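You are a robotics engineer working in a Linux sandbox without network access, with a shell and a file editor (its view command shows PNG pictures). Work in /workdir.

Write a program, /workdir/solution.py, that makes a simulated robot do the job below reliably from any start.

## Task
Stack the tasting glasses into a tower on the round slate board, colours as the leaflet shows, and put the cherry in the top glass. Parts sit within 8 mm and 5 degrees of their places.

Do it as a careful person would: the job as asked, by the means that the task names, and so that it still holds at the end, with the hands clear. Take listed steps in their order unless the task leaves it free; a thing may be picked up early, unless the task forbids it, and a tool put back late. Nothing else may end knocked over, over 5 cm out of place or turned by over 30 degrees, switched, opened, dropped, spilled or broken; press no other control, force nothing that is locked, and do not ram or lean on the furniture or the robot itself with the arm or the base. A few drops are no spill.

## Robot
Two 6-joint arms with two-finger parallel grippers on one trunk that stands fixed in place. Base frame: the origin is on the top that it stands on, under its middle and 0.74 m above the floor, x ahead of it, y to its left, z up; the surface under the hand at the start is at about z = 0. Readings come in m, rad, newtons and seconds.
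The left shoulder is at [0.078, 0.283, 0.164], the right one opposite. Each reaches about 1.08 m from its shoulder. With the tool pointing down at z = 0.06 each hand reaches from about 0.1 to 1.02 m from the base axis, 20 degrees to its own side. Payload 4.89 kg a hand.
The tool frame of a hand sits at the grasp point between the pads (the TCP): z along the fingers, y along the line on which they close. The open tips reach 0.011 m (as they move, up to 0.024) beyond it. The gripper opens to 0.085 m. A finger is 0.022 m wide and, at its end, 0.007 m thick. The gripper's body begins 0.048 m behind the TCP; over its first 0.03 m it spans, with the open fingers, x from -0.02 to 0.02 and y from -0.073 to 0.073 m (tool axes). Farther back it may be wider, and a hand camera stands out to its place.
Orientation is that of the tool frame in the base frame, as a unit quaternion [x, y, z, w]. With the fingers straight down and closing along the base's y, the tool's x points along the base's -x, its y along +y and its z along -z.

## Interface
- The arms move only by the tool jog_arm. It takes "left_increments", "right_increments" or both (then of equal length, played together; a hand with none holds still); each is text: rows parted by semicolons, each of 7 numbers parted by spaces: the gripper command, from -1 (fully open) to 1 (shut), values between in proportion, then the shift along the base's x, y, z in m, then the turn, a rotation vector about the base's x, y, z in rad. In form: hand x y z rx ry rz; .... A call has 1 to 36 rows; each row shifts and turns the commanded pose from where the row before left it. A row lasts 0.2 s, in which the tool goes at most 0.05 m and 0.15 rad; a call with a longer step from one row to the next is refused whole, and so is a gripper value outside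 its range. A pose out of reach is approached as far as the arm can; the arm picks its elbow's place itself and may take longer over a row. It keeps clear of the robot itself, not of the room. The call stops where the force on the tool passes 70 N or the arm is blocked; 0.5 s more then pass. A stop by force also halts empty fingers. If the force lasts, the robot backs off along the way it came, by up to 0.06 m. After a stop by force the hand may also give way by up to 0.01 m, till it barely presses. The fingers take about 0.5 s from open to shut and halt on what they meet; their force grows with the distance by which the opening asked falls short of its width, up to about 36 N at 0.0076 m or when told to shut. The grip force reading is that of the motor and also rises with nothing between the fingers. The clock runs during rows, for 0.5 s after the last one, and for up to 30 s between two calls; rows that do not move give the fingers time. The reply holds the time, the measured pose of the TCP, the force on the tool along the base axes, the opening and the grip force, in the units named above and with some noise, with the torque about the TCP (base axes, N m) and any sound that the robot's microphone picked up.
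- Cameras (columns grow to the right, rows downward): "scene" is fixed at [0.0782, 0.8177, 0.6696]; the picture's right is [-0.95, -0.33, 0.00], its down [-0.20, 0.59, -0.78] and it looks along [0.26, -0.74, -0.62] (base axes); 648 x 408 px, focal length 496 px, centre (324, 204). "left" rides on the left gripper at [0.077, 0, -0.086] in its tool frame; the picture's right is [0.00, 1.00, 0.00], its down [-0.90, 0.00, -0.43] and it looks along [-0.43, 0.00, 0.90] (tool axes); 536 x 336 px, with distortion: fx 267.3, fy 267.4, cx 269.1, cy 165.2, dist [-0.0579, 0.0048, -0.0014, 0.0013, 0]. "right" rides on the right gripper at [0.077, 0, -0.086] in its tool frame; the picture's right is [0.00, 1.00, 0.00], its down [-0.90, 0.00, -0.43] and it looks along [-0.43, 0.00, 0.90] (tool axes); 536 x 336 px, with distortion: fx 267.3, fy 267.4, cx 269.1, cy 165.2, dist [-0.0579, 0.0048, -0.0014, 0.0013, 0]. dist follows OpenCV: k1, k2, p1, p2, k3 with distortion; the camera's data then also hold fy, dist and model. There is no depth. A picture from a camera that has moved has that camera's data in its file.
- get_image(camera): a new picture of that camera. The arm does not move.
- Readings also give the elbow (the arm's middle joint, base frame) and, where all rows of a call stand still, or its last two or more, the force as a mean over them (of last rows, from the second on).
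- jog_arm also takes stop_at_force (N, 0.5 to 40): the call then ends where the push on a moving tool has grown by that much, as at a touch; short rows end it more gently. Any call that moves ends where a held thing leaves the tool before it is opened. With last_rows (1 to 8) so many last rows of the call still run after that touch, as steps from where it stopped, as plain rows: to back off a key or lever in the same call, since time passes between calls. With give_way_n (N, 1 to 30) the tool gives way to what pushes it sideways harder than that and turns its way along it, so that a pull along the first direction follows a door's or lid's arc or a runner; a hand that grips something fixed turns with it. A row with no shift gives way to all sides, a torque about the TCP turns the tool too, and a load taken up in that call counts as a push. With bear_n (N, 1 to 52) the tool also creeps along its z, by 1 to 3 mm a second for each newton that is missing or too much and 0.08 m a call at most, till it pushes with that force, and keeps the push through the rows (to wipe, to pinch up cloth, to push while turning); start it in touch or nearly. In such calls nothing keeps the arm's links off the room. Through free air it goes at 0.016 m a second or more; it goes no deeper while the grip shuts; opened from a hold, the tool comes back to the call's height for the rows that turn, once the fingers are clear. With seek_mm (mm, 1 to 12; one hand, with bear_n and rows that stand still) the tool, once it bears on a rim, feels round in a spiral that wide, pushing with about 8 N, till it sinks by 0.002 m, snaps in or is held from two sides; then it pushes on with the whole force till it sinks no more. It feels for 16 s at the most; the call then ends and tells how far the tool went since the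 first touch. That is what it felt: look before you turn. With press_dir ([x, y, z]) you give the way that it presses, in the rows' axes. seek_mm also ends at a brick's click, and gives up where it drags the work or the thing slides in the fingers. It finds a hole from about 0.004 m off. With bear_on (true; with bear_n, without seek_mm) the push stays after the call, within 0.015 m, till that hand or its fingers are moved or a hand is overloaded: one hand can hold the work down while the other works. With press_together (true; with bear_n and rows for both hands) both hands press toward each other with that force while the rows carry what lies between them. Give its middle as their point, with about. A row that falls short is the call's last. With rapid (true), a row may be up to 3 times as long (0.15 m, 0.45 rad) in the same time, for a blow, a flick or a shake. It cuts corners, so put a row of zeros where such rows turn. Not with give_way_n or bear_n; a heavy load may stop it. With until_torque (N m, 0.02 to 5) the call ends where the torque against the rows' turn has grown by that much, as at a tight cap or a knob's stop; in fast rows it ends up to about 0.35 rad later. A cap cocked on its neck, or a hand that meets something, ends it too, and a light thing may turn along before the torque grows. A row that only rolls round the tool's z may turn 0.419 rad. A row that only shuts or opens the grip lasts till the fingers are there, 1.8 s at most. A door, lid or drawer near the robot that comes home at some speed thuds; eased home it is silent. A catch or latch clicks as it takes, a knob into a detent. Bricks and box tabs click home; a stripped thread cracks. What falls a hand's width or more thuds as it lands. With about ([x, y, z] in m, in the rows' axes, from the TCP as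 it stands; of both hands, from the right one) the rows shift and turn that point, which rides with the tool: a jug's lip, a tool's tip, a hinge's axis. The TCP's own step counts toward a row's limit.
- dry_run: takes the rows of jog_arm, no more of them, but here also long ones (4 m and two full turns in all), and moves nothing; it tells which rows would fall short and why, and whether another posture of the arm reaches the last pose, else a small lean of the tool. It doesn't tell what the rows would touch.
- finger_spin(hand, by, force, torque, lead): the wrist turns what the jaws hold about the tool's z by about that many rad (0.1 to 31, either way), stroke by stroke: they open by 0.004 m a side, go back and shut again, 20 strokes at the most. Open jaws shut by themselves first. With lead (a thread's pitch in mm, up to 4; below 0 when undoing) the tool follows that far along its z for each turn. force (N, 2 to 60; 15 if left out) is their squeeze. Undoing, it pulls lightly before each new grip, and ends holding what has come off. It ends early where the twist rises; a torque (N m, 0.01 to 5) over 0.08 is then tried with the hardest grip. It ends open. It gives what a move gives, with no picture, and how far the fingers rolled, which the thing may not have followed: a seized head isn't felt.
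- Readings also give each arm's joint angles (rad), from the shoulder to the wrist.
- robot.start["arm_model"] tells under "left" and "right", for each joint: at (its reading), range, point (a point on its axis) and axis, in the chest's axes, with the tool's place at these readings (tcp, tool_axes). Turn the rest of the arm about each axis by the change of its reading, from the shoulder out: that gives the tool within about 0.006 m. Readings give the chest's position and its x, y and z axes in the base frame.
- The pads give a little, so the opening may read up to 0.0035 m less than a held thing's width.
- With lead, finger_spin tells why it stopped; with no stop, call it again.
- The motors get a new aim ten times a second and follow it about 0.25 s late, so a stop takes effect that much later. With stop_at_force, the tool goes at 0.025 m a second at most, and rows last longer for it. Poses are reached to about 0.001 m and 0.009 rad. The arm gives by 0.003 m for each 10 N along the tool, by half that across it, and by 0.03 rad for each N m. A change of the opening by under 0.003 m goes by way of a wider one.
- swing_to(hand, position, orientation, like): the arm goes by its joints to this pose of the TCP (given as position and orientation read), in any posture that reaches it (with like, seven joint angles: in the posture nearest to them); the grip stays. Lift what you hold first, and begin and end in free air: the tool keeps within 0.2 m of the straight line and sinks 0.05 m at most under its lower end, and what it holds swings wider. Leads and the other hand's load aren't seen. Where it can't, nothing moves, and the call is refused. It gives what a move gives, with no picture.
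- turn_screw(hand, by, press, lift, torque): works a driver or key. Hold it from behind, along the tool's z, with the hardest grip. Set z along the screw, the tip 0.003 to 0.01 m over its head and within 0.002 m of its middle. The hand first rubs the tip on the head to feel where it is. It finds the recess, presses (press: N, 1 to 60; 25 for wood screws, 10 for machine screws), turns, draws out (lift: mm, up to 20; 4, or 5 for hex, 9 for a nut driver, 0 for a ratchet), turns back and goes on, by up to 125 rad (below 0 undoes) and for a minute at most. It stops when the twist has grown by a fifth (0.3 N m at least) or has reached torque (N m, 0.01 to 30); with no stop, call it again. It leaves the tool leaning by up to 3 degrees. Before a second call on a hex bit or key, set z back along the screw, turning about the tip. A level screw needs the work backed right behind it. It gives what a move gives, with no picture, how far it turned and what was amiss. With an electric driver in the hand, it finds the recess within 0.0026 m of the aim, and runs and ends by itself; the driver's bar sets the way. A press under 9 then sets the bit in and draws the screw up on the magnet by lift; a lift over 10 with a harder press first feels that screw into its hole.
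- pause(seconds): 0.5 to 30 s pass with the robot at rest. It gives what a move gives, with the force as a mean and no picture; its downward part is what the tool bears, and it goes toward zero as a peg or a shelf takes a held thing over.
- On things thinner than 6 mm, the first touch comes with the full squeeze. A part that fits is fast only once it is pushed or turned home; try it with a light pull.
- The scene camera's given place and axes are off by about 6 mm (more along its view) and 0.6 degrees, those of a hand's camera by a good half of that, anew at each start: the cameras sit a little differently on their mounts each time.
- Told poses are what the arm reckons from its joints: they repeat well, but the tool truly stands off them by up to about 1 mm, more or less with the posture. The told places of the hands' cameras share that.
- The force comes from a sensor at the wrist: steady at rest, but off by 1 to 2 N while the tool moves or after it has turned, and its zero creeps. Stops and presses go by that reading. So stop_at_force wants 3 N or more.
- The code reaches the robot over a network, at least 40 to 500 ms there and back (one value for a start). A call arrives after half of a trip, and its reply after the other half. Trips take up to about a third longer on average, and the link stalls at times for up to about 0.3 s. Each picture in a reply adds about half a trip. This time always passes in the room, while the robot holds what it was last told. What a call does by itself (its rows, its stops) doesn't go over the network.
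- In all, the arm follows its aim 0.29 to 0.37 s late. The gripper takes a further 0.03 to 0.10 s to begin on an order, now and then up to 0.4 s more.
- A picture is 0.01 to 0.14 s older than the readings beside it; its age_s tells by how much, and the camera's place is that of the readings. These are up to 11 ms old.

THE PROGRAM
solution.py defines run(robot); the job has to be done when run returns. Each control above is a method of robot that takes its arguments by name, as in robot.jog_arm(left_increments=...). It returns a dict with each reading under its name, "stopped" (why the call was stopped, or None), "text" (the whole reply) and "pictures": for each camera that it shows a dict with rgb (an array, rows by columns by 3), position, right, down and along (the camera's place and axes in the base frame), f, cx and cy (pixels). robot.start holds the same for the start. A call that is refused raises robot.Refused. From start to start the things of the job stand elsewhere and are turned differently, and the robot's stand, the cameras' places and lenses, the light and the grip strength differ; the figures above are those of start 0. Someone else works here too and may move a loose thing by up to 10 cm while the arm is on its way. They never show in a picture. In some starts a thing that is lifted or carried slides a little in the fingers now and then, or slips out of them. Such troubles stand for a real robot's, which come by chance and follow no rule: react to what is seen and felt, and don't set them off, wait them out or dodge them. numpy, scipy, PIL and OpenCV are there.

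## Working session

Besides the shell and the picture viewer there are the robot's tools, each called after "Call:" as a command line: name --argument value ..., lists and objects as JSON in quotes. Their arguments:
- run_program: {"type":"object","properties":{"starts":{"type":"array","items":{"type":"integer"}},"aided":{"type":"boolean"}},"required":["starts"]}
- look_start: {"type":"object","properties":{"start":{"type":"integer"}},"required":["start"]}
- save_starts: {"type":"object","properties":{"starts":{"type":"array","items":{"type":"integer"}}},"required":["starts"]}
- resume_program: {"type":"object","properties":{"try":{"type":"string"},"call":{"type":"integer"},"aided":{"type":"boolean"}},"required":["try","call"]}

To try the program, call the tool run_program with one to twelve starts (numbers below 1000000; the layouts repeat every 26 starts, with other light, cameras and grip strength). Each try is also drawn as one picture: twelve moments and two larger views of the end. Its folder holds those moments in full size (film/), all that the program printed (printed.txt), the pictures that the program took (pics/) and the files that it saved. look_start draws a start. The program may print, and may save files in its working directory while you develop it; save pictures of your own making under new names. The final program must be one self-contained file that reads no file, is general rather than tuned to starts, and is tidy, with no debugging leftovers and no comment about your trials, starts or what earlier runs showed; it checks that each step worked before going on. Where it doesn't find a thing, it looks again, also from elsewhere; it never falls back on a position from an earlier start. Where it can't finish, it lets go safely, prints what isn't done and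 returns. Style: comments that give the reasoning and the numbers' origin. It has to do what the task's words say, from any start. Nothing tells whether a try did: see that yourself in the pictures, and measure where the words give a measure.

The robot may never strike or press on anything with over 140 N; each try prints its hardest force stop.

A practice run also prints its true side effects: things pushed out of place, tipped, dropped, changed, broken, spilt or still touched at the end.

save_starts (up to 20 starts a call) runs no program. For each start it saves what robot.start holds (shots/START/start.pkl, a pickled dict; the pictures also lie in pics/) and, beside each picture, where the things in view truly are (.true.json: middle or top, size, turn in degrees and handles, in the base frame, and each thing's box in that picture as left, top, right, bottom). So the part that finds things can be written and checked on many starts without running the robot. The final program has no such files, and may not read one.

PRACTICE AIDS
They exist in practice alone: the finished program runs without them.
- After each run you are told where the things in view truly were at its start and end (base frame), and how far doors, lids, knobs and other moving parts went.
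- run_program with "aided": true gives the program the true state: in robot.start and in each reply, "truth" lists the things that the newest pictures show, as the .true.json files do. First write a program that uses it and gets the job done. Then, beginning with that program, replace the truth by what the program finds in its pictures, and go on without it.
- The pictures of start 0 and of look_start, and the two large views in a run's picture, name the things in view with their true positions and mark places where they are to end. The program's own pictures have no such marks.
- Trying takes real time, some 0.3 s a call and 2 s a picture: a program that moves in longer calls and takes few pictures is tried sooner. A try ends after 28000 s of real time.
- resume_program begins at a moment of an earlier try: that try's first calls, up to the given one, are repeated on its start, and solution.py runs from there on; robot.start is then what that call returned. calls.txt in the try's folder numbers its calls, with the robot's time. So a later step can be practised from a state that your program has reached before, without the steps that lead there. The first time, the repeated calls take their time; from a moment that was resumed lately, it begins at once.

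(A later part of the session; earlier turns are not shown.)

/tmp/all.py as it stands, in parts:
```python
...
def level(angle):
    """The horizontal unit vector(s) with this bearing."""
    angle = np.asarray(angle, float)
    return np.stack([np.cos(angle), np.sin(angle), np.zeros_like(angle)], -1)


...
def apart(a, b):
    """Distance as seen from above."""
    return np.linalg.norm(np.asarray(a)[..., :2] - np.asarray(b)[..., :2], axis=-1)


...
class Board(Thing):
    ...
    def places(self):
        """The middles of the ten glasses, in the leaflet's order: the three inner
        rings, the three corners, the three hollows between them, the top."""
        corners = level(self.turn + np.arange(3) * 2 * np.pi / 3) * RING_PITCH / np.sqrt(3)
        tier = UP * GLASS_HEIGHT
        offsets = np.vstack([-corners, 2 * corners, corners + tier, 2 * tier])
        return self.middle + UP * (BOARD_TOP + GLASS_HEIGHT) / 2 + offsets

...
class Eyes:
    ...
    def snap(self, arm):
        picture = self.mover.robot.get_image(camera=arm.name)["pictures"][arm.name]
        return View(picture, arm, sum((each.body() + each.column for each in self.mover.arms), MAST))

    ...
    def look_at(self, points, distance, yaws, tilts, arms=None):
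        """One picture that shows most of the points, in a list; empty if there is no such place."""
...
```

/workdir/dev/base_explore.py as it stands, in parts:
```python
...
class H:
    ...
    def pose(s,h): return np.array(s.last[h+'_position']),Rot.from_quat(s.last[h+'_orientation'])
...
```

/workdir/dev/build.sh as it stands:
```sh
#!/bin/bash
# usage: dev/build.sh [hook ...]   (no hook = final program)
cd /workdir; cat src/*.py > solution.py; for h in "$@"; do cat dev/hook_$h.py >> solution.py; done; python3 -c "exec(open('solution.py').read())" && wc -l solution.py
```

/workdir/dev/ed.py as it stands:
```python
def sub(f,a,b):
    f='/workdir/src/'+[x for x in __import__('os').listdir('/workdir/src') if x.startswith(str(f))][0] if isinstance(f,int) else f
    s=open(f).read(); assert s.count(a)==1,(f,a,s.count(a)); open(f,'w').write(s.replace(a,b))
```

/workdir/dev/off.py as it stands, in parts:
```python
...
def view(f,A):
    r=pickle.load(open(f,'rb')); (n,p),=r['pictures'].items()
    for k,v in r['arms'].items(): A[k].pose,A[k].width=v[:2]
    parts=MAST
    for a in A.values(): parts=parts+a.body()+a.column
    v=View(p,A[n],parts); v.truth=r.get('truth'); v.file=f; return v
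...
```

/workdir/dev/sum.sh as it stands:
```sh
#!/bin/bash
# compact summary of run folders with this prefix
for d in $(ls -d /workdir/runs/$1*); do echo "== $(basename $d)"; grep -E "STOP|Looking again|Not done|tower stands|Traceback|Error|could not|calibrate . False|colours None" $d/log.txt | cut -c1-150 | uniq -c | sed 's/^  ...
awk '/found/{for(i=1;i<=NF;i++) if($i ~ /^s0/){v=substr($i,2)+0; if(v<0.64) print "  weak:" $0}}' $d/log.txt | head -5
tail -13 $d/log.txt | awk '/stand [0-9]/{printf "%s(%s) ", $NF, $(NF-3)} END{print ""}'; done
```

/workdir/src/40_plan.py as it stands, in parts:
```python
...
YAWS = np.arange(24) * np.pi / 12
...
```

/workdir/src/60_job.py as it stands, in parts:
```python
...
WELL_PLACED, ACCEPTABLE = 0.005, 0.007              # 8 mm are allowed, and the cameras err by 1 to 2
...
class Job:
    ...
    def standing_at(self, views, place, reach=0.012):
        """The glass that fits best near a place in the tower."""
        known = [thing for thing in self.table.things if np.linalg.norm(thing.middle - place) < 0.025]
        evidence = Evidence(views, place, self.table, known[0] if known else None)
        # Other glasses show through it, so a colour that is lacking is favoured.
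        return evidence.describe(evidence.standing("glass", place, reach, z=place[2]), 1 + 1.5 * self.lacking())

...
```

Call:
run_program --starts '[204,100,125,130,132,135,145,148]'

```text
start 204: the program ran to its end; ended at 621 s after 342 calls; force stops 0; side effects: none; picture: runs/027_start204/film.png
truly, at the start (base frame, m): round slate board middle [0.31, 0.11, 0.005], turned -90.0 degrees; blue tasting glass middle [0.125, 0.014, 0.03], turned 59.0 degrees; blue tasting glass middle [0.271, -0.141, 0.03], turned 28.0 degrees; blue tasting glass middle [0.39, 0.341, 0.03], turned 69.0 degrees; clear tasting glass middle [0.546, -0.166, 0.03], turned -142.0 degrees; clear tasting glass middle [0.206, 0.309, 0.03], turned 55.0 degrees; clear tasting glass middle [0.144, -0.313, 0.03], turned -42.0 degrees; green tasting glass middle [0.238, -0.049, 0.03], turned 81.0 degrees; green tasting glass middle [0.195, 0.41, 0.03], turned 5.0 degrees; green tasting glass middle [0.183, -0.156, 0.03], turned -168.0 degrees; red tasting glass middle [0.464, 0.431, 0.03], turned -178.0 degrees; cocktail cherry middle [0.385, -0.142, 0.01], turned -114.0 degrees; leaflet middle [0.609, 0.198, 0.133], turned -91.0 degrees; cherry dish middle [0.35, -0.28, 0.006], turned -90.0 degrees
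truly, at the end (base frame, m): round slate board middle [0.31, 0.11, 0.005], turned -90.0 degrees; blue tasting glass middle [0.273, 0.108, 0.039], turned 59.0 degrees; blue tasting glass middle [0.327, 0.08, 0.039], turned 14.0 degrees; clear tasting glass middle [0.381, 0.111, 0.039], turned -141.0 degrees; clear tasting glass middle [0.273, 0.174, 0.039], turned 85.0 degrees; clear tasting glass middle [0.274, 0.047, 0.039], turned -41.0 degrees; green tasting glass middle [0.291, 0.079, 0.099], turned 81.0 degrees; green tasting glass middle [0.293, 0.14, 0.099], turned -40.0 degrees; green tasting glass middle [0.345, 0.11, 0.099], turned -168.0 degrees; red tasting glass middle [0.311, 0.112, 0.159], turned -179.0 degrees; cocktail cherry middle [0.309, 0.105, 0.149], turned -118.0 degrees

start 100: the program ran to its end; ended at 644 s after 340 calls; force stops 0; side effects: none; picture: runs/027_start100/film.png
truly, at the start (base frame, m): round slate board middle [0.31, 0.11, 0.005], turned -90.0 degrees; blue tasting glass middle [0.125, 0.014, 0.03], turned 59.0 degrees; blue tasting glass middle [0.271, -0.141, 0.03], turned 28.0 degrees; blue tasting glass middle [0.39, 0.341, 0.03], turned 69.0 degrees; clear tasting glass middle [0.546, -0.166, 0.03], turned -142.0 degrees; clear tasting glass middle [0.206, 0.309, 0.03], turned 55.0 degrees; clear tasting glass middle [0.144, -0.313, 0.03], turned -42.0 degrees; green tasting glass middle [0.238, -0.049, 0.03], turned 81.0 degrees; green tasting glass middle [0.195, 0.41, 0.03], turned 5.0 degrees; green tasting glass middle [0.183, -0.156, 0.03], turned -168.0 degrees; red tasting glass middle [0.464, 0.431, 0.03], turned -178.0 degrees; cocktail cherry middle [0.385, -0.142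, 0.01], turned -114.0 degrees; leaflet middle [0.609, 0.198, 0.133], turned -91.0 degrees; cherry dish middle [0.35, -0.28, 0.006], turned -90.0 degrees
truly, at the end (base frame, m): round slate board middle [0.31, 0.11, 0.005], turned -90.0 degrees; blue tasting glass middle [0.274, 0.11, 0.039], turned 59.0 degrees; blue tasting glass middle [0.328, 0.079, 0.039], turned 14.0 degrees; blue tasting glass middle [0.328, 0.139, 0.039], turned 74.0 degrees; clear tasting glass middle [0.382, 0.11, 0.039], turned -142.0 degrees; clear tasting glass middle [0.275, 0.173, 0.039], turned 84.0 degrees; clear tasting glass middle [0.274, 0.048, 0.039], turned -40.0 degrees; green tasting glass middle [0.292, 0.08, 0.099], turned 81.0 degrees; green tasting glass middle [0.293, 0.14, 0.099], turned -45.0 degrees; green tasting glass middle [0.345, 0.11, 0.099], turned -168.0 degrees; red tasting glass middle [0.31, 0.107, 0.159], turned 176.0 degrees; cocktail cherry middle [0.311, 0.108, 0.148], turned -115.0 degrees

start 125: the program ran to its end; ended at 851 s after 384 calls; force stops 0; side effects: none; picture: runs/027_start125/film.png
truly, at the start (base frame, m): round slate board middle [0.195, 0.107, 0.005], turned 180.0 degrees; blue tasting glass middle [0.369, 0.261, 0.03], turned -170.0 degrees; blue tasting glass middle [0.215, -0.071, 0.03], turned -176.0 degrees; clear tasting glass middle [0.203, -0.247, 0.03], turned -121.0 degrees; clear tasting glass middle [0.198, 0.574, 0.03], turned 0.0 degrees; clear tasting glass middle [0.355, -0.169, 0.03], turned -102.0 degrees; green tasting glass middle [0.459, -0.077, 0.03], turned 57.0 degrees; green tasting glass middle [0.35, 0.362, 0.03], turned -28.0 degrees; green tasting glass middle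 [0.36, 0.09, 0.03], turned 104.0 degrees; red tasting glass middle [0.188, 0.459, 0.03], turned -3.0 degrees; cocktail cherry middle [0.256, -0.163, 0.01], turned 114.0 degrees; leaflet middle [0.594, 0.213, 0.133], turned -88.0 degrees; cherry dish middle [0.35, -0.28, 0.006], turned -90.0 degrees
truly, at the end (base frame, m): round slate board middle [0.195, 0.107, 0.005], turned 180.0 degrees; blue tasting glass middle [0.164, 0.09, 0.039], turned -175.0 degrees; blue tasting glass middle [0.195, 0.144, 0.039], turned -128.0 degrees; clear tasting glass middle [0.194, 0.035, 0.039], turned -121.0 degrees; clear tasting glass middle [0.133, 0.143, 0.039], turned -60.0 degrees; clear tasting glass middle [0.257, 0.143, 0.039], turned -101.0 degrees; green tasting glass middle [0.194, 0.07, 0.099], turned 57.0 degrees; green tasting glass middle [0.164, 0.126, 0.099], turned -23.0 degrees; green tasting glass middle [0.226, 0.125, 0.099], turned 104.0 degrees; red tasting glass middle [0.194, 0.106, 0.159], turned -93.0 degrees; cocktail cherry middle [0.2, 0.111, 0.149], turned 109.0 degrees

start 130: the program ran to its end; ended at 608 s after 317 calls; force stops 0; side effects: none; picture: runs/027_start130/film.png
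truly, at the start (base frame, m): round slate board middle [0.318, 0.092, 0.005], turned -93.0 degrees; blue tasting glass middle [0.422, 0.454, 0.03], turned 90.0 degrees; blue tasting glass middle [0.156, -0.095, 0.03], turned -86.0 degrees; blue tasting glass middle [0.254, 0.319, 0.03], turned -73.0 degrees; clear tasting glass middle [0.13, 0.009, 0.03], turned 33.0 degrees; clear tasting glass middle [0.345, 0.271, 0.03], turned -95.0 degrees; clear tasting glass middle [0.15, -0.264, 0.03], turned -5.0 degrees; green tasting glass middle [0.269, -0.161, 0.03], turned 24.0 degrees; green tasting glass middle [0.27, 0.396, 0.03], turned -1.0 degrees; green tasting glass middle [0.409, -0.109, 0.03], turned 16.0 degrees; red tasting glass middle [0.202, 0.407, 0.03], turned 0.0 degrees; cocktail cherry middle [0.254, -0.367, 0.01], turned -101.0 degrees; leaflet middle [0.59, 0.09, 0.133], turned -89.0 degrees; cherry dish middle [0.35, -0.28, 0.006], turned -90.0 degrees
truly, at the end (base frame, m): round slate board middle [0.318, 0.092, 0.005], turned -93.0 degrees; blue tasting glass middle [0.338, 0.121, 0.039], turned 90.0 degrees; blue tasting glass middle [0.335, 0.061, 0.039], turned -71.0 degrees; blue tasting glass middle [0.283, 0.094, 0.039], turned -73.0 degrees; clear tasting glass middle [0.279, 0.032, 0.039], turned 48.0 degrees; clear tasting glass middle [0.287, 0.156, 0.039], turned -95.0 degrees; clear tasting glass middle [0.389, 0.088, 0.039], turned -5.0 degrees; green tasting glass middle [0.299, 0.063, 0.099], turned 24.0 degrees; green tasting glass middle [0.302, 0.123, 0.099], turned -1.0 degrees; green tasting glass middle [0.353, 0.091, 0.099], turned 15.0 degrees; red tasting glass middle [0.319, 0.092, 0.159], turned -1.0 degrees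; cocktail cherry middle [0.314, 0.095, 0.149], turned -100.0 degrees

start 132: the program ran to its end; ended at 693 s after 335 calls; force stops 0; side effects: none; picture: runs/027_start132/film.png
truly, at the start (base frame, m): round slate board middle [0.275, 0.027, 0.005], turned -82.0 degrees; blue tasting glass middle [0.073, -0.089, 0.03], turned -143.0 degrees; blue tasting glass middle [0.351, 0.297, 0.03], turned -17.0 degrees; clear tasting glass middle [0.326, -0.191, 0.03], turned -88.0 degrees; clear tasting glass middle [0.268, 0.237, 0.03], turned 7.0 degrees; clear tasting glass middle [0.226, -0.314, 0.03], turned 38.0 degrees; green tasting glass middle [0.437, -0.162, 0.03], turned 41.0 degrees; green tasting glass middle [0.461, 0.379, 0.03], turned 69.0 degrees; green tasting glass middle [0.436, -0.25, 0.03], turned -21.0 degrees; red tasting glass middle [0.225, 0.395, 0.03], turned -171.0 degrees; cocktail cherry middle [0.179, -0.156, 0.01], turned -121.0 degrees; leaflet middle [0.594, -0.077, 0.133], turned -90.0 degrees; cherry dish middle [0.35, -0.38, 0.006], turned -90.0 degrees
truly, at the end (base frame, m): round slate board middle [0.275, 0.027, 0.005], turned -82.0 degrees; blue tasting glass middle [0.239, 0.022, 0.039], turned -70.0 degrees; blue tasting glass middle [0.297, -0.001, 0.039], turned -144.0 degrees; clear tasting glass middle [0.345, 0.037, 0.039], turned -88.0 degrees; clear tasting glass middle [0.23, 0.084, 0.039], turned 7.0 degrees; clear tasting glass middle [0.249, -0.04, 0.039], turned 84.0 degrees; green tasting glass middle [0.311, 0.031, 0.099], turned 41.0 degrees; green tasting glass middle [0.251, 0.056, 0.099], turned 69.0 degrees; green tasting glass middle [0.261, -0.007, 0.099],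 turned -21.0 degrees; red tasting glass middle [0.274, 0.024, 0.159], turned 160.0 degrees; cocktail cherry middle [0.276, 0.032, 0.149], turned -156.0 degrees; cherry dish middle [0.35, -0.38, 0.006], turned -90.0 degrees

start 135: the program ran to its end; ended at 671 s after 317 calls; force stops 0; side effects: none; picture: runs/027_start135/film.png
truly, at the start (base frame, m): round slate board middle [0.289, 0.045, 0.005], turned 177.0 degrees; blue tasting glass middle [0.346, 0.46, 0.03], turned -169.0 degrees; blue tasting glass middle [0.235, -0.215, 0.03], turned -169.0 degrees; clear tasting glass middle [0.413, -0.357, 0.03], turned -58.0 degrees; clear tasting glass middle [0.378, 0.316, 0.03], turned -64.0 degrees; clear tasting glass middle [0.167, -0.344, 0.03], turned -28.0 degrees; green tasting glass middle [0.247, -0.13, 0.03], turned -94.0 degrees; green tasting glass middle [0.165, 0.255, 0.03], turned 16.0 degrees; green tasting glass middle [0.063, -0.162, 0.03], turned -37.0 degrees; red tasting glass middle [0.081, 0.124, 0.03], turned -99.0 degrees; cocktail cherry middle [0.257, -0.452, 0.01], turned 93.0 degrees; leaflet middle [0.549, -0.03, 0.133], turned -91.0 degrees; cherry dish middle [0.3, -0.33, 0.006], turned -90.0 degrees
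truly, at the end (base frame, m): round slate board middle [0.289, 0.045, 0.005], turned 176.0 degrees; blue tasting glass middle [0.32, 0.025, 0.039], turned -168.0 degrees; blue tasting glass middle [0.255, 0.028, 0.039], turned -168.0 degrees; blue tasting glass middle [0.292, 0.081, 0.039], turned 21.0 degrees; clear tasting glass middle [0.284, -0.024, 0.039], turned -57.0 degrees; clear tasting glass middle [0.224, 0.09, 0.039], turned 61.0 degrees; green tasting glass middle [0.286, 0.009, 0.099], turned -94.0 degrees; green tasting glass middle [0.322, 0.062, 0.099], turned 1.0 degrees; green tasting glass middle [0.258, 0.066, 0.099], turned -37.0 degrees; red tasting glass middle [0.289, 0.045, 0.159], turned -99.0 degrees

start 145: the program ran to its end; ended at 657 s after 357 calls; force stops 0; side effects: none; picture: runs/027_start145/film.png
truly, at the start (base frame, m): round slate board middle [0.174, 0.168, 0.005], turned 2.0 degrees; blue tasting glass middle [0.466, 0.503, 0.03], turned 145.0 degrees; blue tasting glass middle [0.458, -0.143, 0.03], turned 106.0 degrees; blue tasting glass middle [0.352, 0.155, 0.03], turned -44.0 degrees; clear tasting glass middle [0.172, -0.099, 0.03], turned 31.0 degrees; clear tasting glass middle [0.254, 0.408, 0.03], turned 178.0 degrees; clear tasting glass middle [0.211, -0.295, 0.03], turned 173.0 degrees; green tasting glass middle [0.284, -0.048, 0.03], turned 51.0 degrees; green tasting glass middle [0.498, 0.366, 0.03], turned -138.0 degrees; green tasting glass middle [0.367, -0.119, 0.03], turned -168.0 degrees; red tasting glass middle [0.406, 0.044, 0.03], turned 45.0 degrees; cocktail cherry middle [0.409, -0.053, 0.01], turned 4.0 degrees; leaflet middle [0.611, 0.085, 0.133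], turned -91.0 degrees; cherry dish middle [0.35, -0.28, 0.006], turned -90.0 degrees
truly, at the end (base frame, m): round slate board middle [0.174, 0.168, 0.005], turned 2.0 degrees; blue tasting glass middle [0.142, 0.186, 0.039], turned 144.0 degrees; blue tasting glass middle [0.176, 0.132, 0.039], turned 91.0 degrees; clear tasting glass middle [0.112, 0.13, 0.039], turned 31.0 degrees; clear tasting glass middle [0.172, 0.24, 0.039], turned 87.0 degrees; clear tasting glass middle [0.236, 0.138, 0.039], turned -64.0 degrees; green tasting glass middle [0.144, 0.149, 0.099], turned 52.0 degrees; green tasting glass middle [0.173, 0.204, 0.099], turned -138.0 degrees; green tasting glass middle [0.206, 0.152, 0.099], turned -168.0 degrees; red tasting glass middle [0.172, 0.166, 0.159], turned 45.0 degrees; cocktail cherry middle [0.172, 0.168, 0.148], turned 11.0 degrees

start 148: the program ran to its end; ended at 705 s after 334 calls; force stops 0; side effects: none; picture: runs/027_start148/film.png
truly, at the start (base frame, m): round slate board middle [0.346, 0.001, 0.005], turned -90.0 degrees; blue tasting glass middle [0.11, 0.294, 0.03], turned 41.0 degrees; blue tasting glass middle [0.398, -0.235, 0.03], turned 157.0 degrees; blue tasting glass middle [0.225, 0.41, 0.03], turned 35.0 degrees; clear tasting glass middle [0.07, -0.173, 0.03], turned -52.0 degrees; clear tasting glass middle [0.36, 0.185, 0.03], turned -128.0 degrees; clear tasting glass middle [0.2, -0.253, 0.03], turned 166.0 degrees; green tasting glass middle [0.307, -0.169, 0.03], turned 16.0 degrees; green tasting glass middle [0.357, 0.278, 0.03], turned -112.0 degrees; green tasting glass middle [0.135, -0.037, 0.03], turned 51.0 degrees; red tasting glass middle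 [0.24, 0.207, 0.03], turned -63.0 degrees; cocktail cherry middle [0.5, -0.243, 0.01], turned 65.0 degrees; leaflet middle [0.602, 0.087, 0.133], turned -90.0 degrees; cherry dish middle [0.35, -0.38, 0.006], turned -90.0 degrees
truly, at the end (base frame, m): round slate board middle [0.346, 0.001, 0.005], turned -90.0 degrees; blue tasting glass middle [0.311, 0.001, 0.039], turned 0.0 degrees; blue tasting glass middle [0.366, -0.031, 0.039], turned 159.0 degrees; clear tasting glass middle [0.311, -0.062, 0.039], turned -53.0 degrees; clear tasting glass middle [0.311, 0.063, 0.039], turned -128.0 degrees; clear tasting glass middle [0.419, 0.001, 0.039], turned 103.0 degrees; green tasting glass middle [0.329, -0.031, 0.099], turned 16.0 degrees; green tasting glass middle [0.382, 0.001, 0.099], turned -112.0 degrees; green tasting glass middle [0.33, 0.033, 0.099], turned 52.0 degrees; red tasting glass middle [0.346, 0.0, 0.159], turned -63.0 degrees; cocktail cherry middle [0.346, 0.003, 0.148], turned 72.0 degrees; cherry dish middle [0.35, -0.38, 0.006], turned -90.0 degrees
```

```bash
cd /workdir && dev/sum.sh 027
```

```text
== 027_start100
1 The tower stands, with the cherry in the top glass.
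2.9(s0.86) 1.5(s0.79) 0.7(s0.80) 1.3(s0.77) 0.8(s0.84) 2.0(s0.77) 2.0(s0.78) 0.5(s0.77) 1.0(s0.77) 0.8(s0.73) 
== 027_start125
1 Looking again: the red glass stands off its place
1 The tower stands, with the cherry in the top glass.
2.9(s0.89) 1.3(s0.78) 1.1(s0.84) 1.6(s0.80) 1.4(s0.82) 2.9(s0.80) 2.4(s0.81) 1.1(s0.82) 1.6(s0.80) 2.5(s0.78) 
== 027_start130
1 The tower stands, with the cherry in the top glass.
0.8(s0.88) 1.0(s0.86) 1.4(s0.85) 1.7(s0.85) 2.0(s0.81) 1.3(s0.82) 1.7(s0.86) 0.2(s0.85) 0.2(s0.82) 1.0(s0.82) 
== 027_start132
1 The tower stands, with the cherry in the top glass.
3.0(s0.88) 1.8(s0.81) 2.4(s0.84) 0.3(s0.82) 1.3(s0.83) 2.2(s0.79) 2.0(s0.80) 0.5(s0.80) 1.0(s0.81) 1.6(s0.81) 
== 027_start135
1 The tower stands, with the cherry in the top glass.
  weak:  found 76 glass/clear [ 0.4124 -0.3563  0.03  ] ax[0. 0. 1.] s0.57 n4.7
0.9(s0.90) 1.5(s0.85) 1.6(s0.83) 1.0(s0.87) 3.4(s0.85) 3.0(s0.78) 1.1(s0.84) 1.5(s0.81) 7.3(s0.78) 1.3(s0.82) 
== 027_start145
1 Looking again: the green glass is not where it was
1 The tower stands, with the cherry in the top glass.
3.6(s0.86) 0.8(s0.82) 0.8(s0.81) 0.5(s0.82) 2.1(s0.83) 2.6(s0.81) 1.6(s0.82) 0.6(s0.83) 1.8(s0.82) 2.5(s0.78) 
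== 027_start148
1 Looking again: the blue glass is not where it was
1 The tower stands, with the cherry in the top glass.
0.9(s0.90) 1.0(s0.81) 1.5(s0.86) 2.0(s0.83) 1.1(s0.85) 4.8(s0.80) 1.6(s0.83) 0.8(s0.82) 0.7(s0.84) 1.5(s0.83) 
== 027_start204
1 The tower stands, with the cherry in the top glass.
3.1(s0.89) 2.5(s0.82) 1.3(s0.82) 1.2(s0.82) 2.5(s0.85) 0.7(s0.78) 1.8(s0.77) 1.6(s0.80) 2.8(s0.83) 1.1(s0.80) 
```

```bash
cd /workdir && grep -E "bearings|resid|calibrate" runs/027_start135/log.txt runs/022_start109/log.txt | cut -c1-220; grep -A7 "^reach.*clear" runs/027_start135/log.txt | cut -c1-170; tail -8 runs/027_start135/log.txt | cut -c1-120; grep -i "board" shots/5/pics/*scene*.true.json -A12 | tr -d ' \n' | cut -c1-300
```

```text
runs/027_start135/log.txt: resid 0.00081
runs/027_start135/log.txt:calibrate 8 True
runs/027_start135/log.txt:bearings [0.2891 0.0449 0.0045] 26.3 [ 0.455 -0.03   0.   ] 1.28 [-0.585  0.71 ] [array([-1.7, -1.8,  0.3, -3.5,  5. ,  2. ]), array([ 2.3,  4.5,  3. ,  5.5, -2.9,  3.9])]
runs/022_start109/log.txt: resid 0.00038
runs/022_start109/log.txt:calibrate 8 True
runs/022_start109/log.txt:bearings [0.2888 0.0449 0.0045] 26.5 [ 0.4535 -0.03    0.    ] 1.35 [-0.585  0.71 ] [array([-0.2,  1.7,  0.2,  3.4,  4.9, -0.5]), array([ 2.3,  0.6,  0.4, -0.2,  2.8, -1.4])]
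reach 144 298.9 glass/clear [ 0.1657 -0.3445  0.03  ] ax[0. 0. 1.] s0.68 n4.0 ('right', array([-2.36,  0.75]), array([ 0.228,  0.087,  0.072, -0.785,  0.75 ]))
  refit 145 2.8
  refit 147 4.1
  fingers 0.04 0.0512 [ 0.1648 -0.3482  0.0628 -2.3535  0.7501] [ 0.3 -0.4  0.6]
  load 154 glass/clear [0.0195 0.     0.025 ] ax[-0.68 -0.   -0.73] s0.00 n0.0 0.43 0.0512
  fit 154 board/None [0.2909 0.0442 0.0045] ax[0. 0. 1.] s0.65 n0.3 1.9
  fingers 0.064 0.0636 [ 0.2281  0.0871  0.0722 -0.7862  0.7422] [ 0.1  0.2 -0.1]
  stand 160 4 glass/clear [0.2268 0.0877 0.039 ] ax[0. 0. 1.] s0.60 n0.5 off 4.1
reach 164 341.2 glass/clear [ 0.4124 -0.3563  0.03  ] ax[0. 0. 1.] s0.57 n4.7 ('right', array([-1.57,  0.  ]), array([ 0.285, -0.027,  0.056, -1.571,  0.   ]))
  refit 165 1.5
  refit 167 1.0
  fingers 0.04 0.0503 [ 0.4133 -0.3573  0.048  -1.5708 -0.0042] [ 0.4 -0.3  3.7]
  load 173 glass/clear [-0.0016 -0.      0.018 ] ax[ 0. -0. -1.] s0.00 n0.0 0.64 0.0503
  fit 173 board/None [0.2901 0.0449 0.0045] ax[0. 0. 1.] s0.72 n0.5 1.0
  fingers 0.064 0.0644 [ 0.2844 -0.024   0.0573 -1.5708  0.0014] [-0.1  0.5 -0.3]
  stand 179 5 glass/clear [ 0.284  -0.0248  0.039 ] ax[0. 0. 1.] s0.64 n0.7 off 1.8
reach 185 386.7 glass/clear [0.3782 0.3156 0.03  ] ax[0. 0. 1.] s0.64 n5.0 ('left', array([0.52, 0.  ]), array([0.353, 0.077, 0.056, 0.524, 0.   ]))
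  refit 186 0.9
  refit 188 0.5
  fingers 0.04 0.0512 [0.3771 0.3148 0.048  0.5258 0.0019] [-1.  -1.1  0. ]
  load 194 glass/clear [-0.0009 -0.      0.0183] ax[-0.  0. -1.] s0.00 n0.0 0.59 0.0512
  fit 194 board/None [0.2864 0.0444 0.0045] ax[0. 0. 1.] s0.68 n0.5 2.8
  fingers 0.064 0.0639 [0.3533 0.0762 0.0569 0.5176 0.    ] [-0.4  0.  -0.7]
  stand 200 3 glass/clear [0.3536 0.0766 0.039 ] ax[0. 0. 1.] s0.65 n0.8 off 0.3
  stand 313 0 glass/blue [0.2548 0.0266 0.039 ] ax[0. 0. 1.] s0.85 n1.0 off 3.4
  stand 313 1 glass/blue [0.3209 0.0228 0.039 ] ax[0. 0. 1.] s0.78 n0.6 off 3.0
  stand 313 2 glass/blue [0.2919 0.0816 0.039 ] ax[0. 0. 1.] s0.84 n0.9 off 1.1
  stand 313 3 glass/clear [0.3548 0.0764 0.039 ] ax[0. 0. 1.] s0.81 n0.9 off 1.5
  stand 313 4 glass/clear [0.2246 0.0899 0.039 ] ax[0. 0. 1.] s0.78 n1.1 off 7.3
  stand 313 5 glass/clear [ 0.2845 -0.0253  0.039 ] ax[0. 0. 1.] s0.82 n1.1 off 1.3
The tower stands, with the cherry in the top glass.
cpu 40.915324597
{"time_s":0.0,"things":[{"name":"roundslateboard","centre":[0.289,0.045,0.005],"size":[0.234,0.234,0.009],"yaw":177.0,"tilt":0,"foot_top_z":[0.0,0.009],"box":[281,153,367,232]},{"name":"bluetastingglass","centre":[0.346,0.46,0.03],"size":[0.052,0.052,0.06],"yaw":-169.0,"tilt":0,"foot_top_z":[0.0,0.0
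```

```bash
cd /workdir && cat > /tmp/e9.py <<'EOF'
import sys; sys.path.insert(0,'/workdir/dev')
from ed import sub
sub(50,'''        off = apart(seen.middle, thing.middle)
        thing.middle, thing.axis = seen.middle, seen.axis
        return off
''','''        shift, ahead = seen.middle - thing.middle, level(view.pose[3])
        if view.pose[4] > STEEP:    # from so low a camera can't judge distance as well as the survey did
            shift -= ahead * (shift @ ahead)
        thing.middle, thing.axis = thing.middle + shift, seen.axis
        return np.linalg.norm(shift)
''')
sub(50,'''"cherry": (0.045, 0.016, 0.036)}
''','''"cherry": (0.045, 0.016, 0.036)}
STEEP = 0.4     # tilted further than this, the hand's camera looks at a glass from the side
''')
sub(60,'''        """Look whether the glass that the hand has just left stands at its place."""
        place = self.table.board.places()[index]
        seen = self.standing_at([self.eyes.snap(arm)], place)
''','''        """Look, from above, whether the glass that the hand has just left stands where it was put."""
        place = placed.middle
        views = self.eyes.look_at(place, 0.24, YAWS, [-0.25, 0.0]) if arm.pose[4] > STEEP else []
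        seen = self.standing_at(views or [self.eyes.snap(arm)], place)
''')
sub(60,'''            if glass.colour == self.colours[index] and apart(glass.middle, place) < ACCEPTABLE:
''','''            limit = WELL_PLACED if known is None else ACCEPTABLE
            if glass.colour == self.colours[index] and apart(glass.middle, place) < limit:
''')
EOF
python3 /tmp/e9.py; grep -B9 -A3 "stands off" runs/027_start125/log.txt | cut -c1-150;  for s in 145 148; do grep -B2 -A16 "not where" runs/027_start$s/log.txt | grep -v "stand \|fit .*board" | head -7 | cut -c1-150; done
```

```text
  stand 264 8 glass/green [0.1945 0.0698 0.099 ] ax[0. 0. 1.] s0.78 n0.8 off 1.3
reach 270 612.1 glass/red [0.1871 0.4581 0.03  ] ax[0. 0. 1.] s0.83 n4.9 ('left', array([3.4 , 0.75]), array([0.195, 0.104, 0.192, 1.833, 0.75 ]))
  refit 271 0.6
  refit 273 14.9
  fingers 0.04 0.0508 [ 0.1757  0.4541  0.0632 -2.8789  0.7507] [ 0.6 -0.3  0.9]
  load 280 glass/red [ 0.0215 -0.      0.0267] ax[-0.68 -0.   -0.73] s0.00 n0.0 0.47 0.0508
  fit 280 board/None [0.1864 0.0989 0.0045] ax[0. 0. 1.] s0.00 n0.0 11.3
  fingers 0.064 0.0643 [ 0.1948  0.1044  0.1922 -4.4556  0.7426] [-0.1 -0.2  0.2]
  stand 286 9 glass/red [0.1987 0.0909 0.159 ] ax[0. 0. 1.] s0.74 n0.7 off 16.6
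Looking again: the red glass stands off its place
  fit 299 board/None [0.1939 0.1056 0.0045] ax[0. 0. 1.] s0.92 n3.9 1.3
  stand 299 9 glass/red [0.1984 0.0901 0.159 ] ax[0. 0. 1.] s0.90 n2.7 off 17.2
  stand 299 6 glass/green [0.2254 0.1243 0.099 ] ax[0. 0. 1.] s0.79 n1.9 off 0.5
reach 226 422.3 glass/green [ 0.2842 -0.0471  0.03  ] ax[0. 0. 1.] s0.90 n6.8 ('right', array([-1.57,  0.  ]), array([ 0.144,  0.15 ,  0.116, -1.571, 
Looking again: the green glass is not where it was
survey 3 (1, array([ 0.2842, -0.0471,  0.03  ]), 0.2) call 238 t 439.3
  found 238 glass/green [ 0.3677 -0.1178  0.03  ] ax[0. 0. 1.] s0.91 n2.6
  found 238 glass/red [0.4067 0.0447 0.03  ] ax[0. 0. 1.] s0.85 n3.0
  found 238 glass/green [ 0.2484 -0.0837  0.03  ] ax[0. 0. 1.] s0.91 n3.0
  found 238 cherry/red [ 0.409  -0.0529  0.01  ] ax[0. 0. 1.] s0.94 n3.0
reach 123 251.6 glass/blue [ 0.3985 -0.2354  0.03  ] ax[0. 0. 1.] s0.87 n5.9 ('right', array([-1.05,  0.  ]), array([ 0.365, -0.03 ,  0.056, -1.047,  
  refit 124 0.4
Looking again: the blue glass is not where it was
survey 3 (1, array([ 0.3985, -0.2354,  0.03  ]), 0.2) call 137 t 274.6
  found 137 dish/clear [ 0.3512 -0.3794  0.0065] ax[0. 0. 1.] s0.81 n2.8
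  found 137 glass/blue [ 0.4114 -0.2873  0.03  ] ax[0. 0. 1.] s0.92 n3.0
  found 137 glass/green [ 0.3073 -0.1688  0.03  ] ax[0. 0. 1.] s0.91 n3.0
```

```bash
cd /workdir && dev/build.sh log
```

```text
1990 solution.py
```

Call:
run_program --starts '[125,135,139,151,161,140,141,142]'

```text
start 125: the program ran to its end; ended at 777 s after 343 calls; force stops 0; side effects: none; picture: runs/028_start125/film.png
truly, at the start (base frame, m): round slate board middle [0.195, 0.107, 0.005], turned 180.0 degrees; blue tasting glass middle [0.369, 0.261, 0.03], turned -170.0 degrees; blue tasting glass middle [0.215, -0.071, 0.03], turned -176.0 degrees; clear tasting glass middle [0.203, -0.247, 0.03], turned -121.0 degrees; clear tasting glass middle [0.198, 0.574, 0.03], turned 0.0 degrees; clear tasting glass middle [0.355, -0.169, 0.03], turned -102.0 degrees; green tasting glass middle [0.459, -0.077, 0.03], turned 57.0 degrees; green tasting glass middle [0.35, 0.362, 0.03], turned -28.0 degrees; green tasting glass middle [0.36, 0.09, 0.03], turned 104.0 degrees; red tasting glass middle [0.188, 0.459, 0.03], turned -3.0 degrees; cocktail cherry middle [0.256, -0.163, 0.01], turned 114.0 degrees; leaflet middle [0.594, 0.213, 0.133], turned -88.0 degrees; cherry dish middle [0.35, -0.28, 0.006], turned -90.0 degrees
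truly, at the end (base frame, m): round slate board middle [0.195, 0.107, 0.005], turned 180.0 degrees; blue tasting glass middle [0.226, 0.09, 0.039], turned -170.0 degrees; blue tasting glass middle [0.164, 0.089, 0.039], turned -176.0 degrees; blue tasting glass middle [0.195, 0.144, 0.039], turned -128.0 degrees; clear tasting glass middle [0.194, 0.035, 0.039], turned 164.0 degrees; clear tasting glass middle [0.134, 0.144, 0.039], turned -60.0 degrees; clear tasting glass middle [0.257, 0.143, 0.039], turned -102.0 degrees; green tasting glass middle [0.195, 0.071, 0.099], turned 57.0 degrees; green tasting glass middle [0.164, 0.125, 0.099], turned -28.0 degrees; green tasting glass middle [0.227, 0.126, 0.099], turned 105.0 degrees; red tasting glass middle [0.193, 0.106, 0.159], turned -93.0 degrees; cocktail cherry middle [0.197, 0.112, 0.149], turned 107.0 degrees

start 135: the program ran to its end; ended at 706 s after 339 calls; force stops 0; side effects: none; picture: runs/028_start135/film.png
truly, at the start (base frame, m): round slate board middle [0.289, 0.045, 0.005], turned 177.0 degrees; blue tasting glass middle [0.346, 0.46, 0.03], turned -169.0 degrees; blue tasting glass middle [0.235, -0.215, 0.03], turned -169.0 degrees; clear tasting glass middle [0.413, -0.357, 0.03], turned -58.0 degrees; clear tasting glass middle [0.378, 0.316, 0.03], turned -64.0 degrees; clear tasting glass middle [0.167, -0.344, 0.03], turned -28.0 degrees; green tasting glass middle [0.247, -0.13, 0.03], turned -94.0 degrees; green tasting glass middle [0.165, 0.255, 0.03], turned 16.0 degrees; green tasting glass middle [0.063, -0.162, 0.03], turned -37.0 degrees; red tasting glass middle [0.081, 0.124, 0.03], turned -99.0 degrees; cocktail cherry middle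 [0.257, -0.452, 0.01], turned 93.0 degrees; leaflet middle [0.549, -0.03, 0.133], turned -91.0 degrees; cherry dish middle [0.3, -0.33, 0.006], turned -90.0 degrees
truly, at the end (base frame, m): round slate board middle [0.289, 0.045, 0.005], turned 176.0 degrees; blue tasting glass middle [0.319, 0.025, 0.039], turned -169.0 degrees; blue tasting glass middle [0.254, 0.029, 0.039], turned -169.0 degrees; blue tasting glass middle [0.292, 0.081, 0.039], turned 21.0 degrees; clear tasting glass middle [0.283, -0.023, 0.039], turned -58.0 degrees; clear tasting glass middle [0.228, 0.086, 0.039], turned 62.0 degrees; green tasting glass middle [0.285, 0.008, 0.099], turned -94.0 degrees; green tasting glass middle [0.321, 0.061, 0.099], turned 0.0 degrees; green tasting glass middle [0.258, 0.067, 0.099], turned -36.0 degrees; red tasting glass middle [0.29, 0.045, 0.159], turned -99.0 degrees

start 139: the program ran to its end; ended at 618 s after 319 calls; force stops 0; side effects: none; picture: runs/028_start139/film.png
truly, at the start (base frame, m): round slate board middle [0.318, -0.064, 0.005], turned -79.0 degrees; blue tasting glass middle [0.283, 0.161, 0.03], turned 68.0 degrees; blue tasting glass middle [0.514, -0.387, 0.03], turned 111.0 degrees; clear tasting glass middle [0.423, -0.256, 0.03], turned 13.0 degrees; clear tasting glass middle [0.265, -0.573, 0.03], turned -1.0 degrees; green tasting glass middle [0.495, 0.194, 0.03], turned 132.0 degrees; green tasting glass middle [0.263, -0.253, 0.03], turned -177.0 degrees; red tasting glass middle [0.506, 0.36, 0.03], turned 33.0 degrees; leaflet middle [0.596, -0.085, 0.133], turned -87.0 degrees; cherry dish middle [0.35, -0.43, 0.006], turned -90.0 degrees
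truly, at the end (base frame, m): round slate board middle [0.318, -0.064, 0.005], turned -79.0 degrees; blue tasting glass middle [0.33, -0.031, 0.039], turned 69.0 degrees; blue tasting glass middle [0.342, -0.091, 0.039], turned 111.0 degrees; blue tasting glass middle [0.283, -0.071, 0.039], turned 175.0 degrees; clear tasting glass middle [0.388, -0.05, 0.039], turned 13.0 degrees; clear tasting glass middle [0.27, -0.01, 0.039], turned 94.0 degrees; clear tasting glass middle [0.295, -0.133, 0.039], turned -2.0 degrees; green tasting glass middle [0.294, -0.036, 0.099], turned 125.0 degrees; green tasting glass middle [0.354, -0.057, 0.099], turned 131.0 degrees; green tasting glass middle [0.307, -0.098, 0.099], turned -177.0 degrees; red tasting glass middle [0.318, -0.064, 0.159], turned 33.0 degrees; cocktail cherry middle [0.319, -0.066, 0.148], turned -160.0 degrees; cherry dish middle [0.35, -0.43, 0.006], turned -90.0 degrees

start 151: the program ran to its end; ended at 635 s after 354 calls; force stops 0; side effects: none; picture: runs/028_start151/film.png
truly, at the start (base frame, m): round slate board middle [0.195, 0.107, 0.005], turned 180.0 degrees; blue tasting glass middle [0.369, 0.261, 0.03], turned -170.0 degrees; blue tasting glass middle [0.215, -0.071, 0.03], turned -176.0 degrees; clear tasting glass middle [0.203, -0.247, 0.03], turned -121.0 degrees; clear tasting glass middle [0.198, 0.574, 0.03], turned 0.0 degrees; clear tasting glass middle [0.355, -0.169, 0.03], turned -102.0 degrees; green tasting glass middle [0.459, -0.077, 0.03], turned 57.0 degrees; green tasting glass middle [0.35, 0.362, 0.03], turned -28.0 degrees; green tasting glass middle [0.36, 0.09, 0.03], turned 104.0 degrees; red tasting glass middle [0.188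, 0.459, 0.03], turned -3.0 degrees; cocktail cherry middle [0.256, -0.163, 0.01], turned 114.0 degrees; leaflet middle [0.594, 0.213, 0.133], turned -88.0 degrees; cherry dish middle [0.35, -0.28, 0.006], turned -90.0 degrees
truly, at the end (base frame, m): round slate board middle [0.195, 0.107, 0.005], turned 180.0 degrees; blue tasting glass middle [0.227, 0.09, 0.039], turned -170.0 degrees; blue tasting glass middle [0.165, 0.09, 0.039], turned 180.0 degrees; blue tasting glass middle [0.197, 0.142, 0.039], turned -127.0 degrees; clear tasting glass middle [0.195, 0.036, 0.039], turned -122.0 degrees; clear tasting glass middle [0.135, 0.144, 0.039], turned -60.0 degrees; clear tasting glass middle [0.257, 0.143, 0.039], turned -103.0 degrees; green tasting glass middle [0.196, 0.072, 0.099], turned 57.0 degrees; green tasting glass middle [0.165, 0.126, 0.099], turned -28.0 degrees; green tasting glass middle [0.227, 0.125, 0.099], turned 105.0 degrees; red tasting glass middle [0.197, 0.108, 0.159], turned -3.0 degrees; cocktail cherry middle [0.198, 0.112, 0.148], turned 101.0 degrees

start 161: the program ran to its end; ended at 582 s after 321 calls; force stops 0; side effects: none; picture: runs/028_start161/film.png
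truly, at the start (base frame, m): round slate board middle [0.289, 0.045, 0.005], turned 177.0 degrees; blue tasting glass middle [0.346, 0.46, 0.03], turned -169.0 degrees; blue tasting glass middle [0.235, -0.215, 0.03], turned -169.0 degrees; blue tasting glass middle [0.218, 0.432, 0.03], turned 51.0 degrees; clear tasting glass middle [0.413, -0.356, 0.03], turned -58.0 degrees; clear tasting glass middle [0.378, 0.316, 0.03], turned -64.0 degrees; clear tasting glass middle [0.167, -0.344, 0.03], turned -28.0 degrees; green tasting glass middle [0.248, -0.13, 0.03], turned -94.0 degrees; green tasting glass middle [0.165, 0.255, 0.03], turned 16.0 degrees; cocktail cherry middle [0.258, -0.451, 0.01], turned 93.0 degrees; leaflet middle [0.549, -0.03, 0.133], turned -91.0 degrees
truly, at the end (base frame, m): round slate board middle [0.289, 0.045, 0.005], turned 177.0 degrees; blue tasting glass middle [0.32, 0.025, 0.039], turned -168.0 degrees; blue tasting glass middle [0.257, 0.029, 0.039], turned -169.0 degrees; blue tasting glass middle [0.293, 0.081, 0.039], turned 21.0 degrees; clear tasting glass middle [0.285, -0.028, 0.039], turned -57.0 degrees; clear tasting glass middle [0.354, 0.077, 0.039], turned -65.0 degrees; clear tasting glass middle [0.23, 0.085, 0.039], turned 77.0 degrees; green tasting glass middle [0.286, 0.008, 0.099], turned -94.0 degrees; green tasting glass middle [0.322, 0.061, 0.099], turned 0.0 degrees; green tasting glass middle [0.258, 0.065, 0.099], turned -36.0 degrees; red tasting glass middle [0.289, 0.045, 0.159], turned -99.0 degrees

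start 140: the program ran to its end; ended at 618 s after 323 calls; force stops 0; side effects: none; picture: runs/028_start140/film.png
truly, at the start (base frame, m): round slate board middle [0.29, 0.085, 0.005], turned -91.0 degrees; blue tasting glass middle [0.439, 0.359, 0.03], turned 115.0 degrees; blue tasting glass middle [0.443, -0.295, 0.03], turned 63.0 degrees; blue tasting glass middle [0.352, 0.432, 0.03], turned 124.0 degrees; clear tasting glass middle [0.22, -0.401, 0.03], turned -92.0 degrees; clear tasting glass middle [0.45, 0.278, 0.03], turned -96.0 degrees; clear tasting glass middle [0.178, -0.1, 0.03], turned 89.0 degrees; green tasting glass middle [0.378, -0.448, 0.03], turned 134.0 degrees; green tasting glass middle [0.226, 0.391, 0.03], turned 60.0 degrees; green tasting glass middle [0.345, -0.084, 0.03], turned 111.0 degrees; red tasting glass middle [0.35, 0.272, 0.03], turned 133.0 degrees; cocktail cherry middle [0.218, -0.249, 0.01], turned -76.0 degrees; leaflet middle [0.565, -0.014, 0.133], turned -97.0 degrees; cherry dish middle [0.35, -0.33, 0.006], turned -90.0 degrees
truly, at the end (base frame, m): round slate board middle [0.29, 0.085, 0.005], turned -91.0 degrees; blue tasting glass middle [0.308, 0.115, 0.039], turned 101.0 degrees; blue tasting glass middle [0.308, 0.054, 0.039], turned 64.0 degrees; blue tasting glass middle [0.255, 0.086, 0.039], turned 124.0 degrees; clear tasting glass middle [0.362, 0.083, 0.039], turned -94.0 degrees; clear tasting glass middle [0.255, 0.147, 0.039], turned -94.0 degrees; clear tasting glass middle [0.253, 0.024, 0.039], turned 89.0 degrees; green tasting glass middle [0.272, 0.055, 0.099], turned 134.0 degrees; green tasting glass middle [0.273, 0.116, 0.099], turned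 27.0 degrees; green tasting glass middle [0.326, 0.084, 0.099], turned 112.0 degrees; red tasting glass middle [0.29, 0.084, 0.159], turned 133.0 degrees

start 141: the program ran to its end; ended at 659 s after 338 calls; force stops 0; side effects: none; picture: runs/028_start141/film.png
truly, at the start (base frame, m): round slate board middle [0.232, 0.163, 0.005], turned 178.0 degrees; blue tasting glass middle [0.308, 0.429, 0.03], turned 92.0 degrees; blue tasting glass middle [0.391, -0.138, 0.03], turned 65.0 degrees; blue tasting glass middle [0.26, 0.55, 0.03], turned 38.0 degrees; clear tasting glass middle [0.306, -0.077, 0.03], turned -76.0 degrees; clear tasting glass middle [0.435, 0.324, 0.03], turned 79.0 degrees; clear tasting glass middle [0.145, -0.153, 0.03], turned 113.0 degrees; green tasting glass middle [0.194, -0.288, 0.03], turned 92.0 degrees; green tasting glass middle [0.418, 0.164, 0.03], turned 156.0 degrees; green tasting glass middle [0.451, -0.256, 0.03], turned -59.0 degrees; red tasting glass middle [0.389, 0.47, 0.03], turned -65.0 degrees; cocktail cherry middle [0.238, -0.136, 0.01], turned 3.0 degrees; leaflet middle [0.594, 0.041, 0.133], turned -90.0 degrees; cherry dish middle [0.35, -0.28, 0.006], turned -90.0 degrees
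truly, at the end (base frame, m): round slate board middle [0.232, 0.163, 0.005], turned 178.0 degrees; blue tasting glass middle [0.262, 0.145, 0.039], turned 65.0 degrees; blue tasting glass middle [0.2, 0.148, 0.039], turned 38.0 degrees; clear tasting glass middle [0.231, 0.092, 0.039], turned -76.0 degrees; clear tasting glass middle [0.295, 0.197, 0.039], turned 79.0 degrees; clear tasting glass middle [0.172, 0.202, 0.039], turned 113.0 degrees; green tasting glass middle [0.202, 0.182, 0.099], turned -132.0 degrees; green tasting glass middle [0.264, 0.18, 0.099], turned 156.0 degrees; green tasting glass middle [0.232, 0.128, 0.099], turned -58.0 degrees; red tasting glass middle [0.232, 0.164, 0.159], turned -65.0 degrees

start 142: the program ran to its end; ended at 680 s after 332 calls; force stops 0; side effects: none; picture: runs/028_start142/film.png
truly, at the start (base frame, m): round slate board middle [0.248, 0.103, 0.005], turned -1.0 degrees; blue tasting glass middle [0.418, 0.292, 0.03], turned -130.0 degrees; blue tasting glass middle [0.208, -0.111, 0.03], turned 22.0 degrees; blue tasting glass middle [0.435, 0.463, 0.03], turned 22.0 degrees; clear tasting glass middle [0.525, -0.101, 0.03], turned 25.0 degrees; clear tasting glass middle [0.218, 0.332, 0.03], turned 66.0 degrees; clear tasting glass middle [0.375, -0.124, 0.03], turned 126.0 degrees; green tasting glass middle [0.418, 0.19, 0.03], turned -107.0 degrees; green tasting glass middle [0.354, -0.391, 0.03], turned 104.0 degrees; red tasting glass middle [0.36, 0.621, 0.03], turned 60.0 degrees; cocktail cherry middle [0.528, -0.228, 0.01], turned -26.0 degrees; leaflet middle [0.589, 0.183, 0.133], turned -96.0 degrees; cherry dish middle [0.35, -0.28, 0.006], turned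 -90.0 degrees
truly, at the end (base frame, m): round slate board middle [0.248, 0.103, 0.005], turned -1.0 degrees; blue tasting glass middle [0.281, 0.12, 0.039], turned -115.0 degrees; blue tasting glass middle [0.247, 0.069, 0.039], turned 17.0 degrees; blue tasting glass middle [0.219, 0.12, 0.039], turned 16.0 degrees; clear tasting glass middle [0.309, 0.067, 0.039], turned -35.0 degrees; clear tasting glass middle [0.25, 0.175, 0.039], turned 54.0 degrees; clear tasting glass middle [0.186, 0.068, 0.039], turned 126.0 degrees; green tasting glass middle [0.217, 0.085, 0.099], turned -146.0 degrees; green tasting glass middle [0.249, 0.138, 0.099], turned -107.0 degrees; green tasting glass middle [0.279, 0.085, 0.099], turned 104.0 degrees; red tasting glass middle [0.25, 0.105, 0.159], turned 59.0 degrees; cocktail cherry middle [0.247, 0.104, 0.148], turned -23.0 degrees
```

```bash
cd /workdir && dev/sum.sh 028
```

```text
== 028_start125
1 The tower stands, with the cherry in the top glass.
3.8(s0.88) 0.7(s0.78) 1.0(s0.83) 1.0(s0.80) 3.8(s0.81) 2.7(s0.79) 1.3(s0.81) 1.3(s0.81) 0.3(s0.79) 2.1(s0.78) 
== 028_start135
1 Looking again: the clear glass is not where it was
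1 The tower stands, with the cherry in the top glass.
  weak:  found 76 dish/clear [ 0.2986 -0.3296  0.0065] ax[0. 0. 1.] s0.59 n4.2
  weak:  found 76 glass/clear [ 0.4129 -0.357   0.03  ] ax[0. 0. 1.] s0.54 n4.6
  weak:  found 76 glass/clear [0.3783 0.315  0.03  ] ax[0. 0. 1.] s0.60 n5.0
1.0(s0.89) 1.1(s0.81) 1.9(s0.81) 2.2(s0.84) 4.7(s0.79) 2.0(s0.79) 2.4(s0.79) 2.5(s0.76) 1.5(s0.82) 2.7(s0.82) 
== 028_start139
1 The tower stands, with the cherry in the top glass.
  weak:  found 76 glass/clear [ 0.2649 -0.5727  0.03  ] ax[0. 0. 1.] s0.58 n4.5
0.6(s0.89) 1.0(s0.84) 0.9(s0.83) 0.6(s0.84) 0.8(s0.86) 1.5(s0.78) 1.1(s0.83) 0.6(s0.79) 1.0(s0.81) 1.5(s0.76) 
== 028_start140
1 The tower stands, with the cherry in the top glass.
1.3(s0.90) 1.0(s0.84) 0.4(s0.85) 0.7(s0.83) 2.3(s0.87) 2.3(s0.81) 1.0(s0.83) 1.2(s0.84) 1.0(s0.86) 1.2(s0.84) 
== 028_start141
1 Looking again: the blue glass is not where it was
1 The tower stands, with the cherry in the top glass.
0.8(s0.89) 1.0(s0.80) 0.5(s0.78) 2.0(s0.81) 1.8(s0.79) 1.7(s0.78) 2.9(s0.78) 0.9(s0.79) 0.3(s0.81) 1.6(s0.80) 
== 028_start142
1 The tower stands, with the cherry in the top glass.
3.1(s0.88) 0.8(s0.84) 2.1(s0.80) 0.9(s0.83) 0.7(s0.82) 4.5(s0.73) 1.0(s0.83) 1.3(s0.79) 0.6(s0.83) 1.8(s0.80) 
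== 028_start151
1 Looking again: the blue glass is not where it was
1 The tower stands, with the cherry in the top glass.
1.7(s0.89) 0.8(s0.81) 1.8(s0.80) 1.3(s0.83) 0.9(s0.82) 2.7(s0.71) 2.0(s0.83) 0.5(s0.83) 1.7(s0.84) 0.3(s0.80) 
== 028_start161
1 The tower stands, with the cherry in the top glass.
0.9(s0.90) 1.1(s0.85) 0.3(s0.83) 0.3(s0.87) 1.7(s0.86) 0.9(s0.77) 1.9(s0.85) 1.5(s0.83) 0.8(s0.86) 1.1(s0.84) 
```

```bash
cd /workdir && grep -B3 -A12 "not where" runs/028_start135/log.txt | grep -v "fit .*board" | cut -c1-170; ls runs/028_start135/p1[45]*.pkl | tr '\n' ' '
```

```text
  stand 183 5 glass/clear [ 0.2835 -0.0247  0.039 ] ax[0. 0. 1.] s0.61 n0.7 off 1.8
reach 189 393.8 glass/clear [0.3783 0.315  0.03  ] ax[0. 0. 1.] s0.60 n5.0 ('left', array([0.52, 0.  ]), array([0.353, 0.076, 0.056, 0.524, 0.   ]))
  refit 190 0.5
Looking again: the clear glass is not where it was
survey 3 (1, array([0.3783, 0.315 , 0.03  ]), 0.2) call 203 t 415.7
  found 203 glass/clear [0.3639 0.2423 0.03  ] ax[0. 0. 1.] s0.67 n2.8
reach 207 420.6 glass/clear [0.3639 0.2423 0.03  ] ax[0. 0. 1.] s0.67 n2.8 ('left', array([0.52, 0.  ]), array([0.353, 0.076, 0.056, 0.524, 0.   ]))
  refit 208 0.3
  refit 210 0.3
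  fingers 0.04 0.0512 [0.3643 0.2417 0.0474 0.52   0.    ] [ 0.3 -1.   0.5]
  load 216 glass/clear [-0.     -0.      0.0172] ax[ 0. -0. -1.] s0.00 n0.0 0.62 0.0512
  fingers 0.064 0.0644 [0.3538 0.0762 0.0562 0.522  0.0035] [ 0.   0.4 -0.7]
  stand 222 3 glass/clear [0.3539 0.0762 0.039 ] ax[0. 0. 1.] s0.63 n0.8 off 0.5
reach 226 460.1 glass/green [0.1658 0.2564 0.03  ] ax[0. 0. 1.] s0.84 n5.7 ('left', array([2.36, 0.25]), array([0.32 , 0.063, 0.116, 2.094, 0.25 ]))
  refit 227 1.8
  refit 229 0.5
runs/028_start135/p140.pkl runs/028_start135/p147.pkl runs/028_start135/p149.pkl runs/028_start135/p156.pkl 
```

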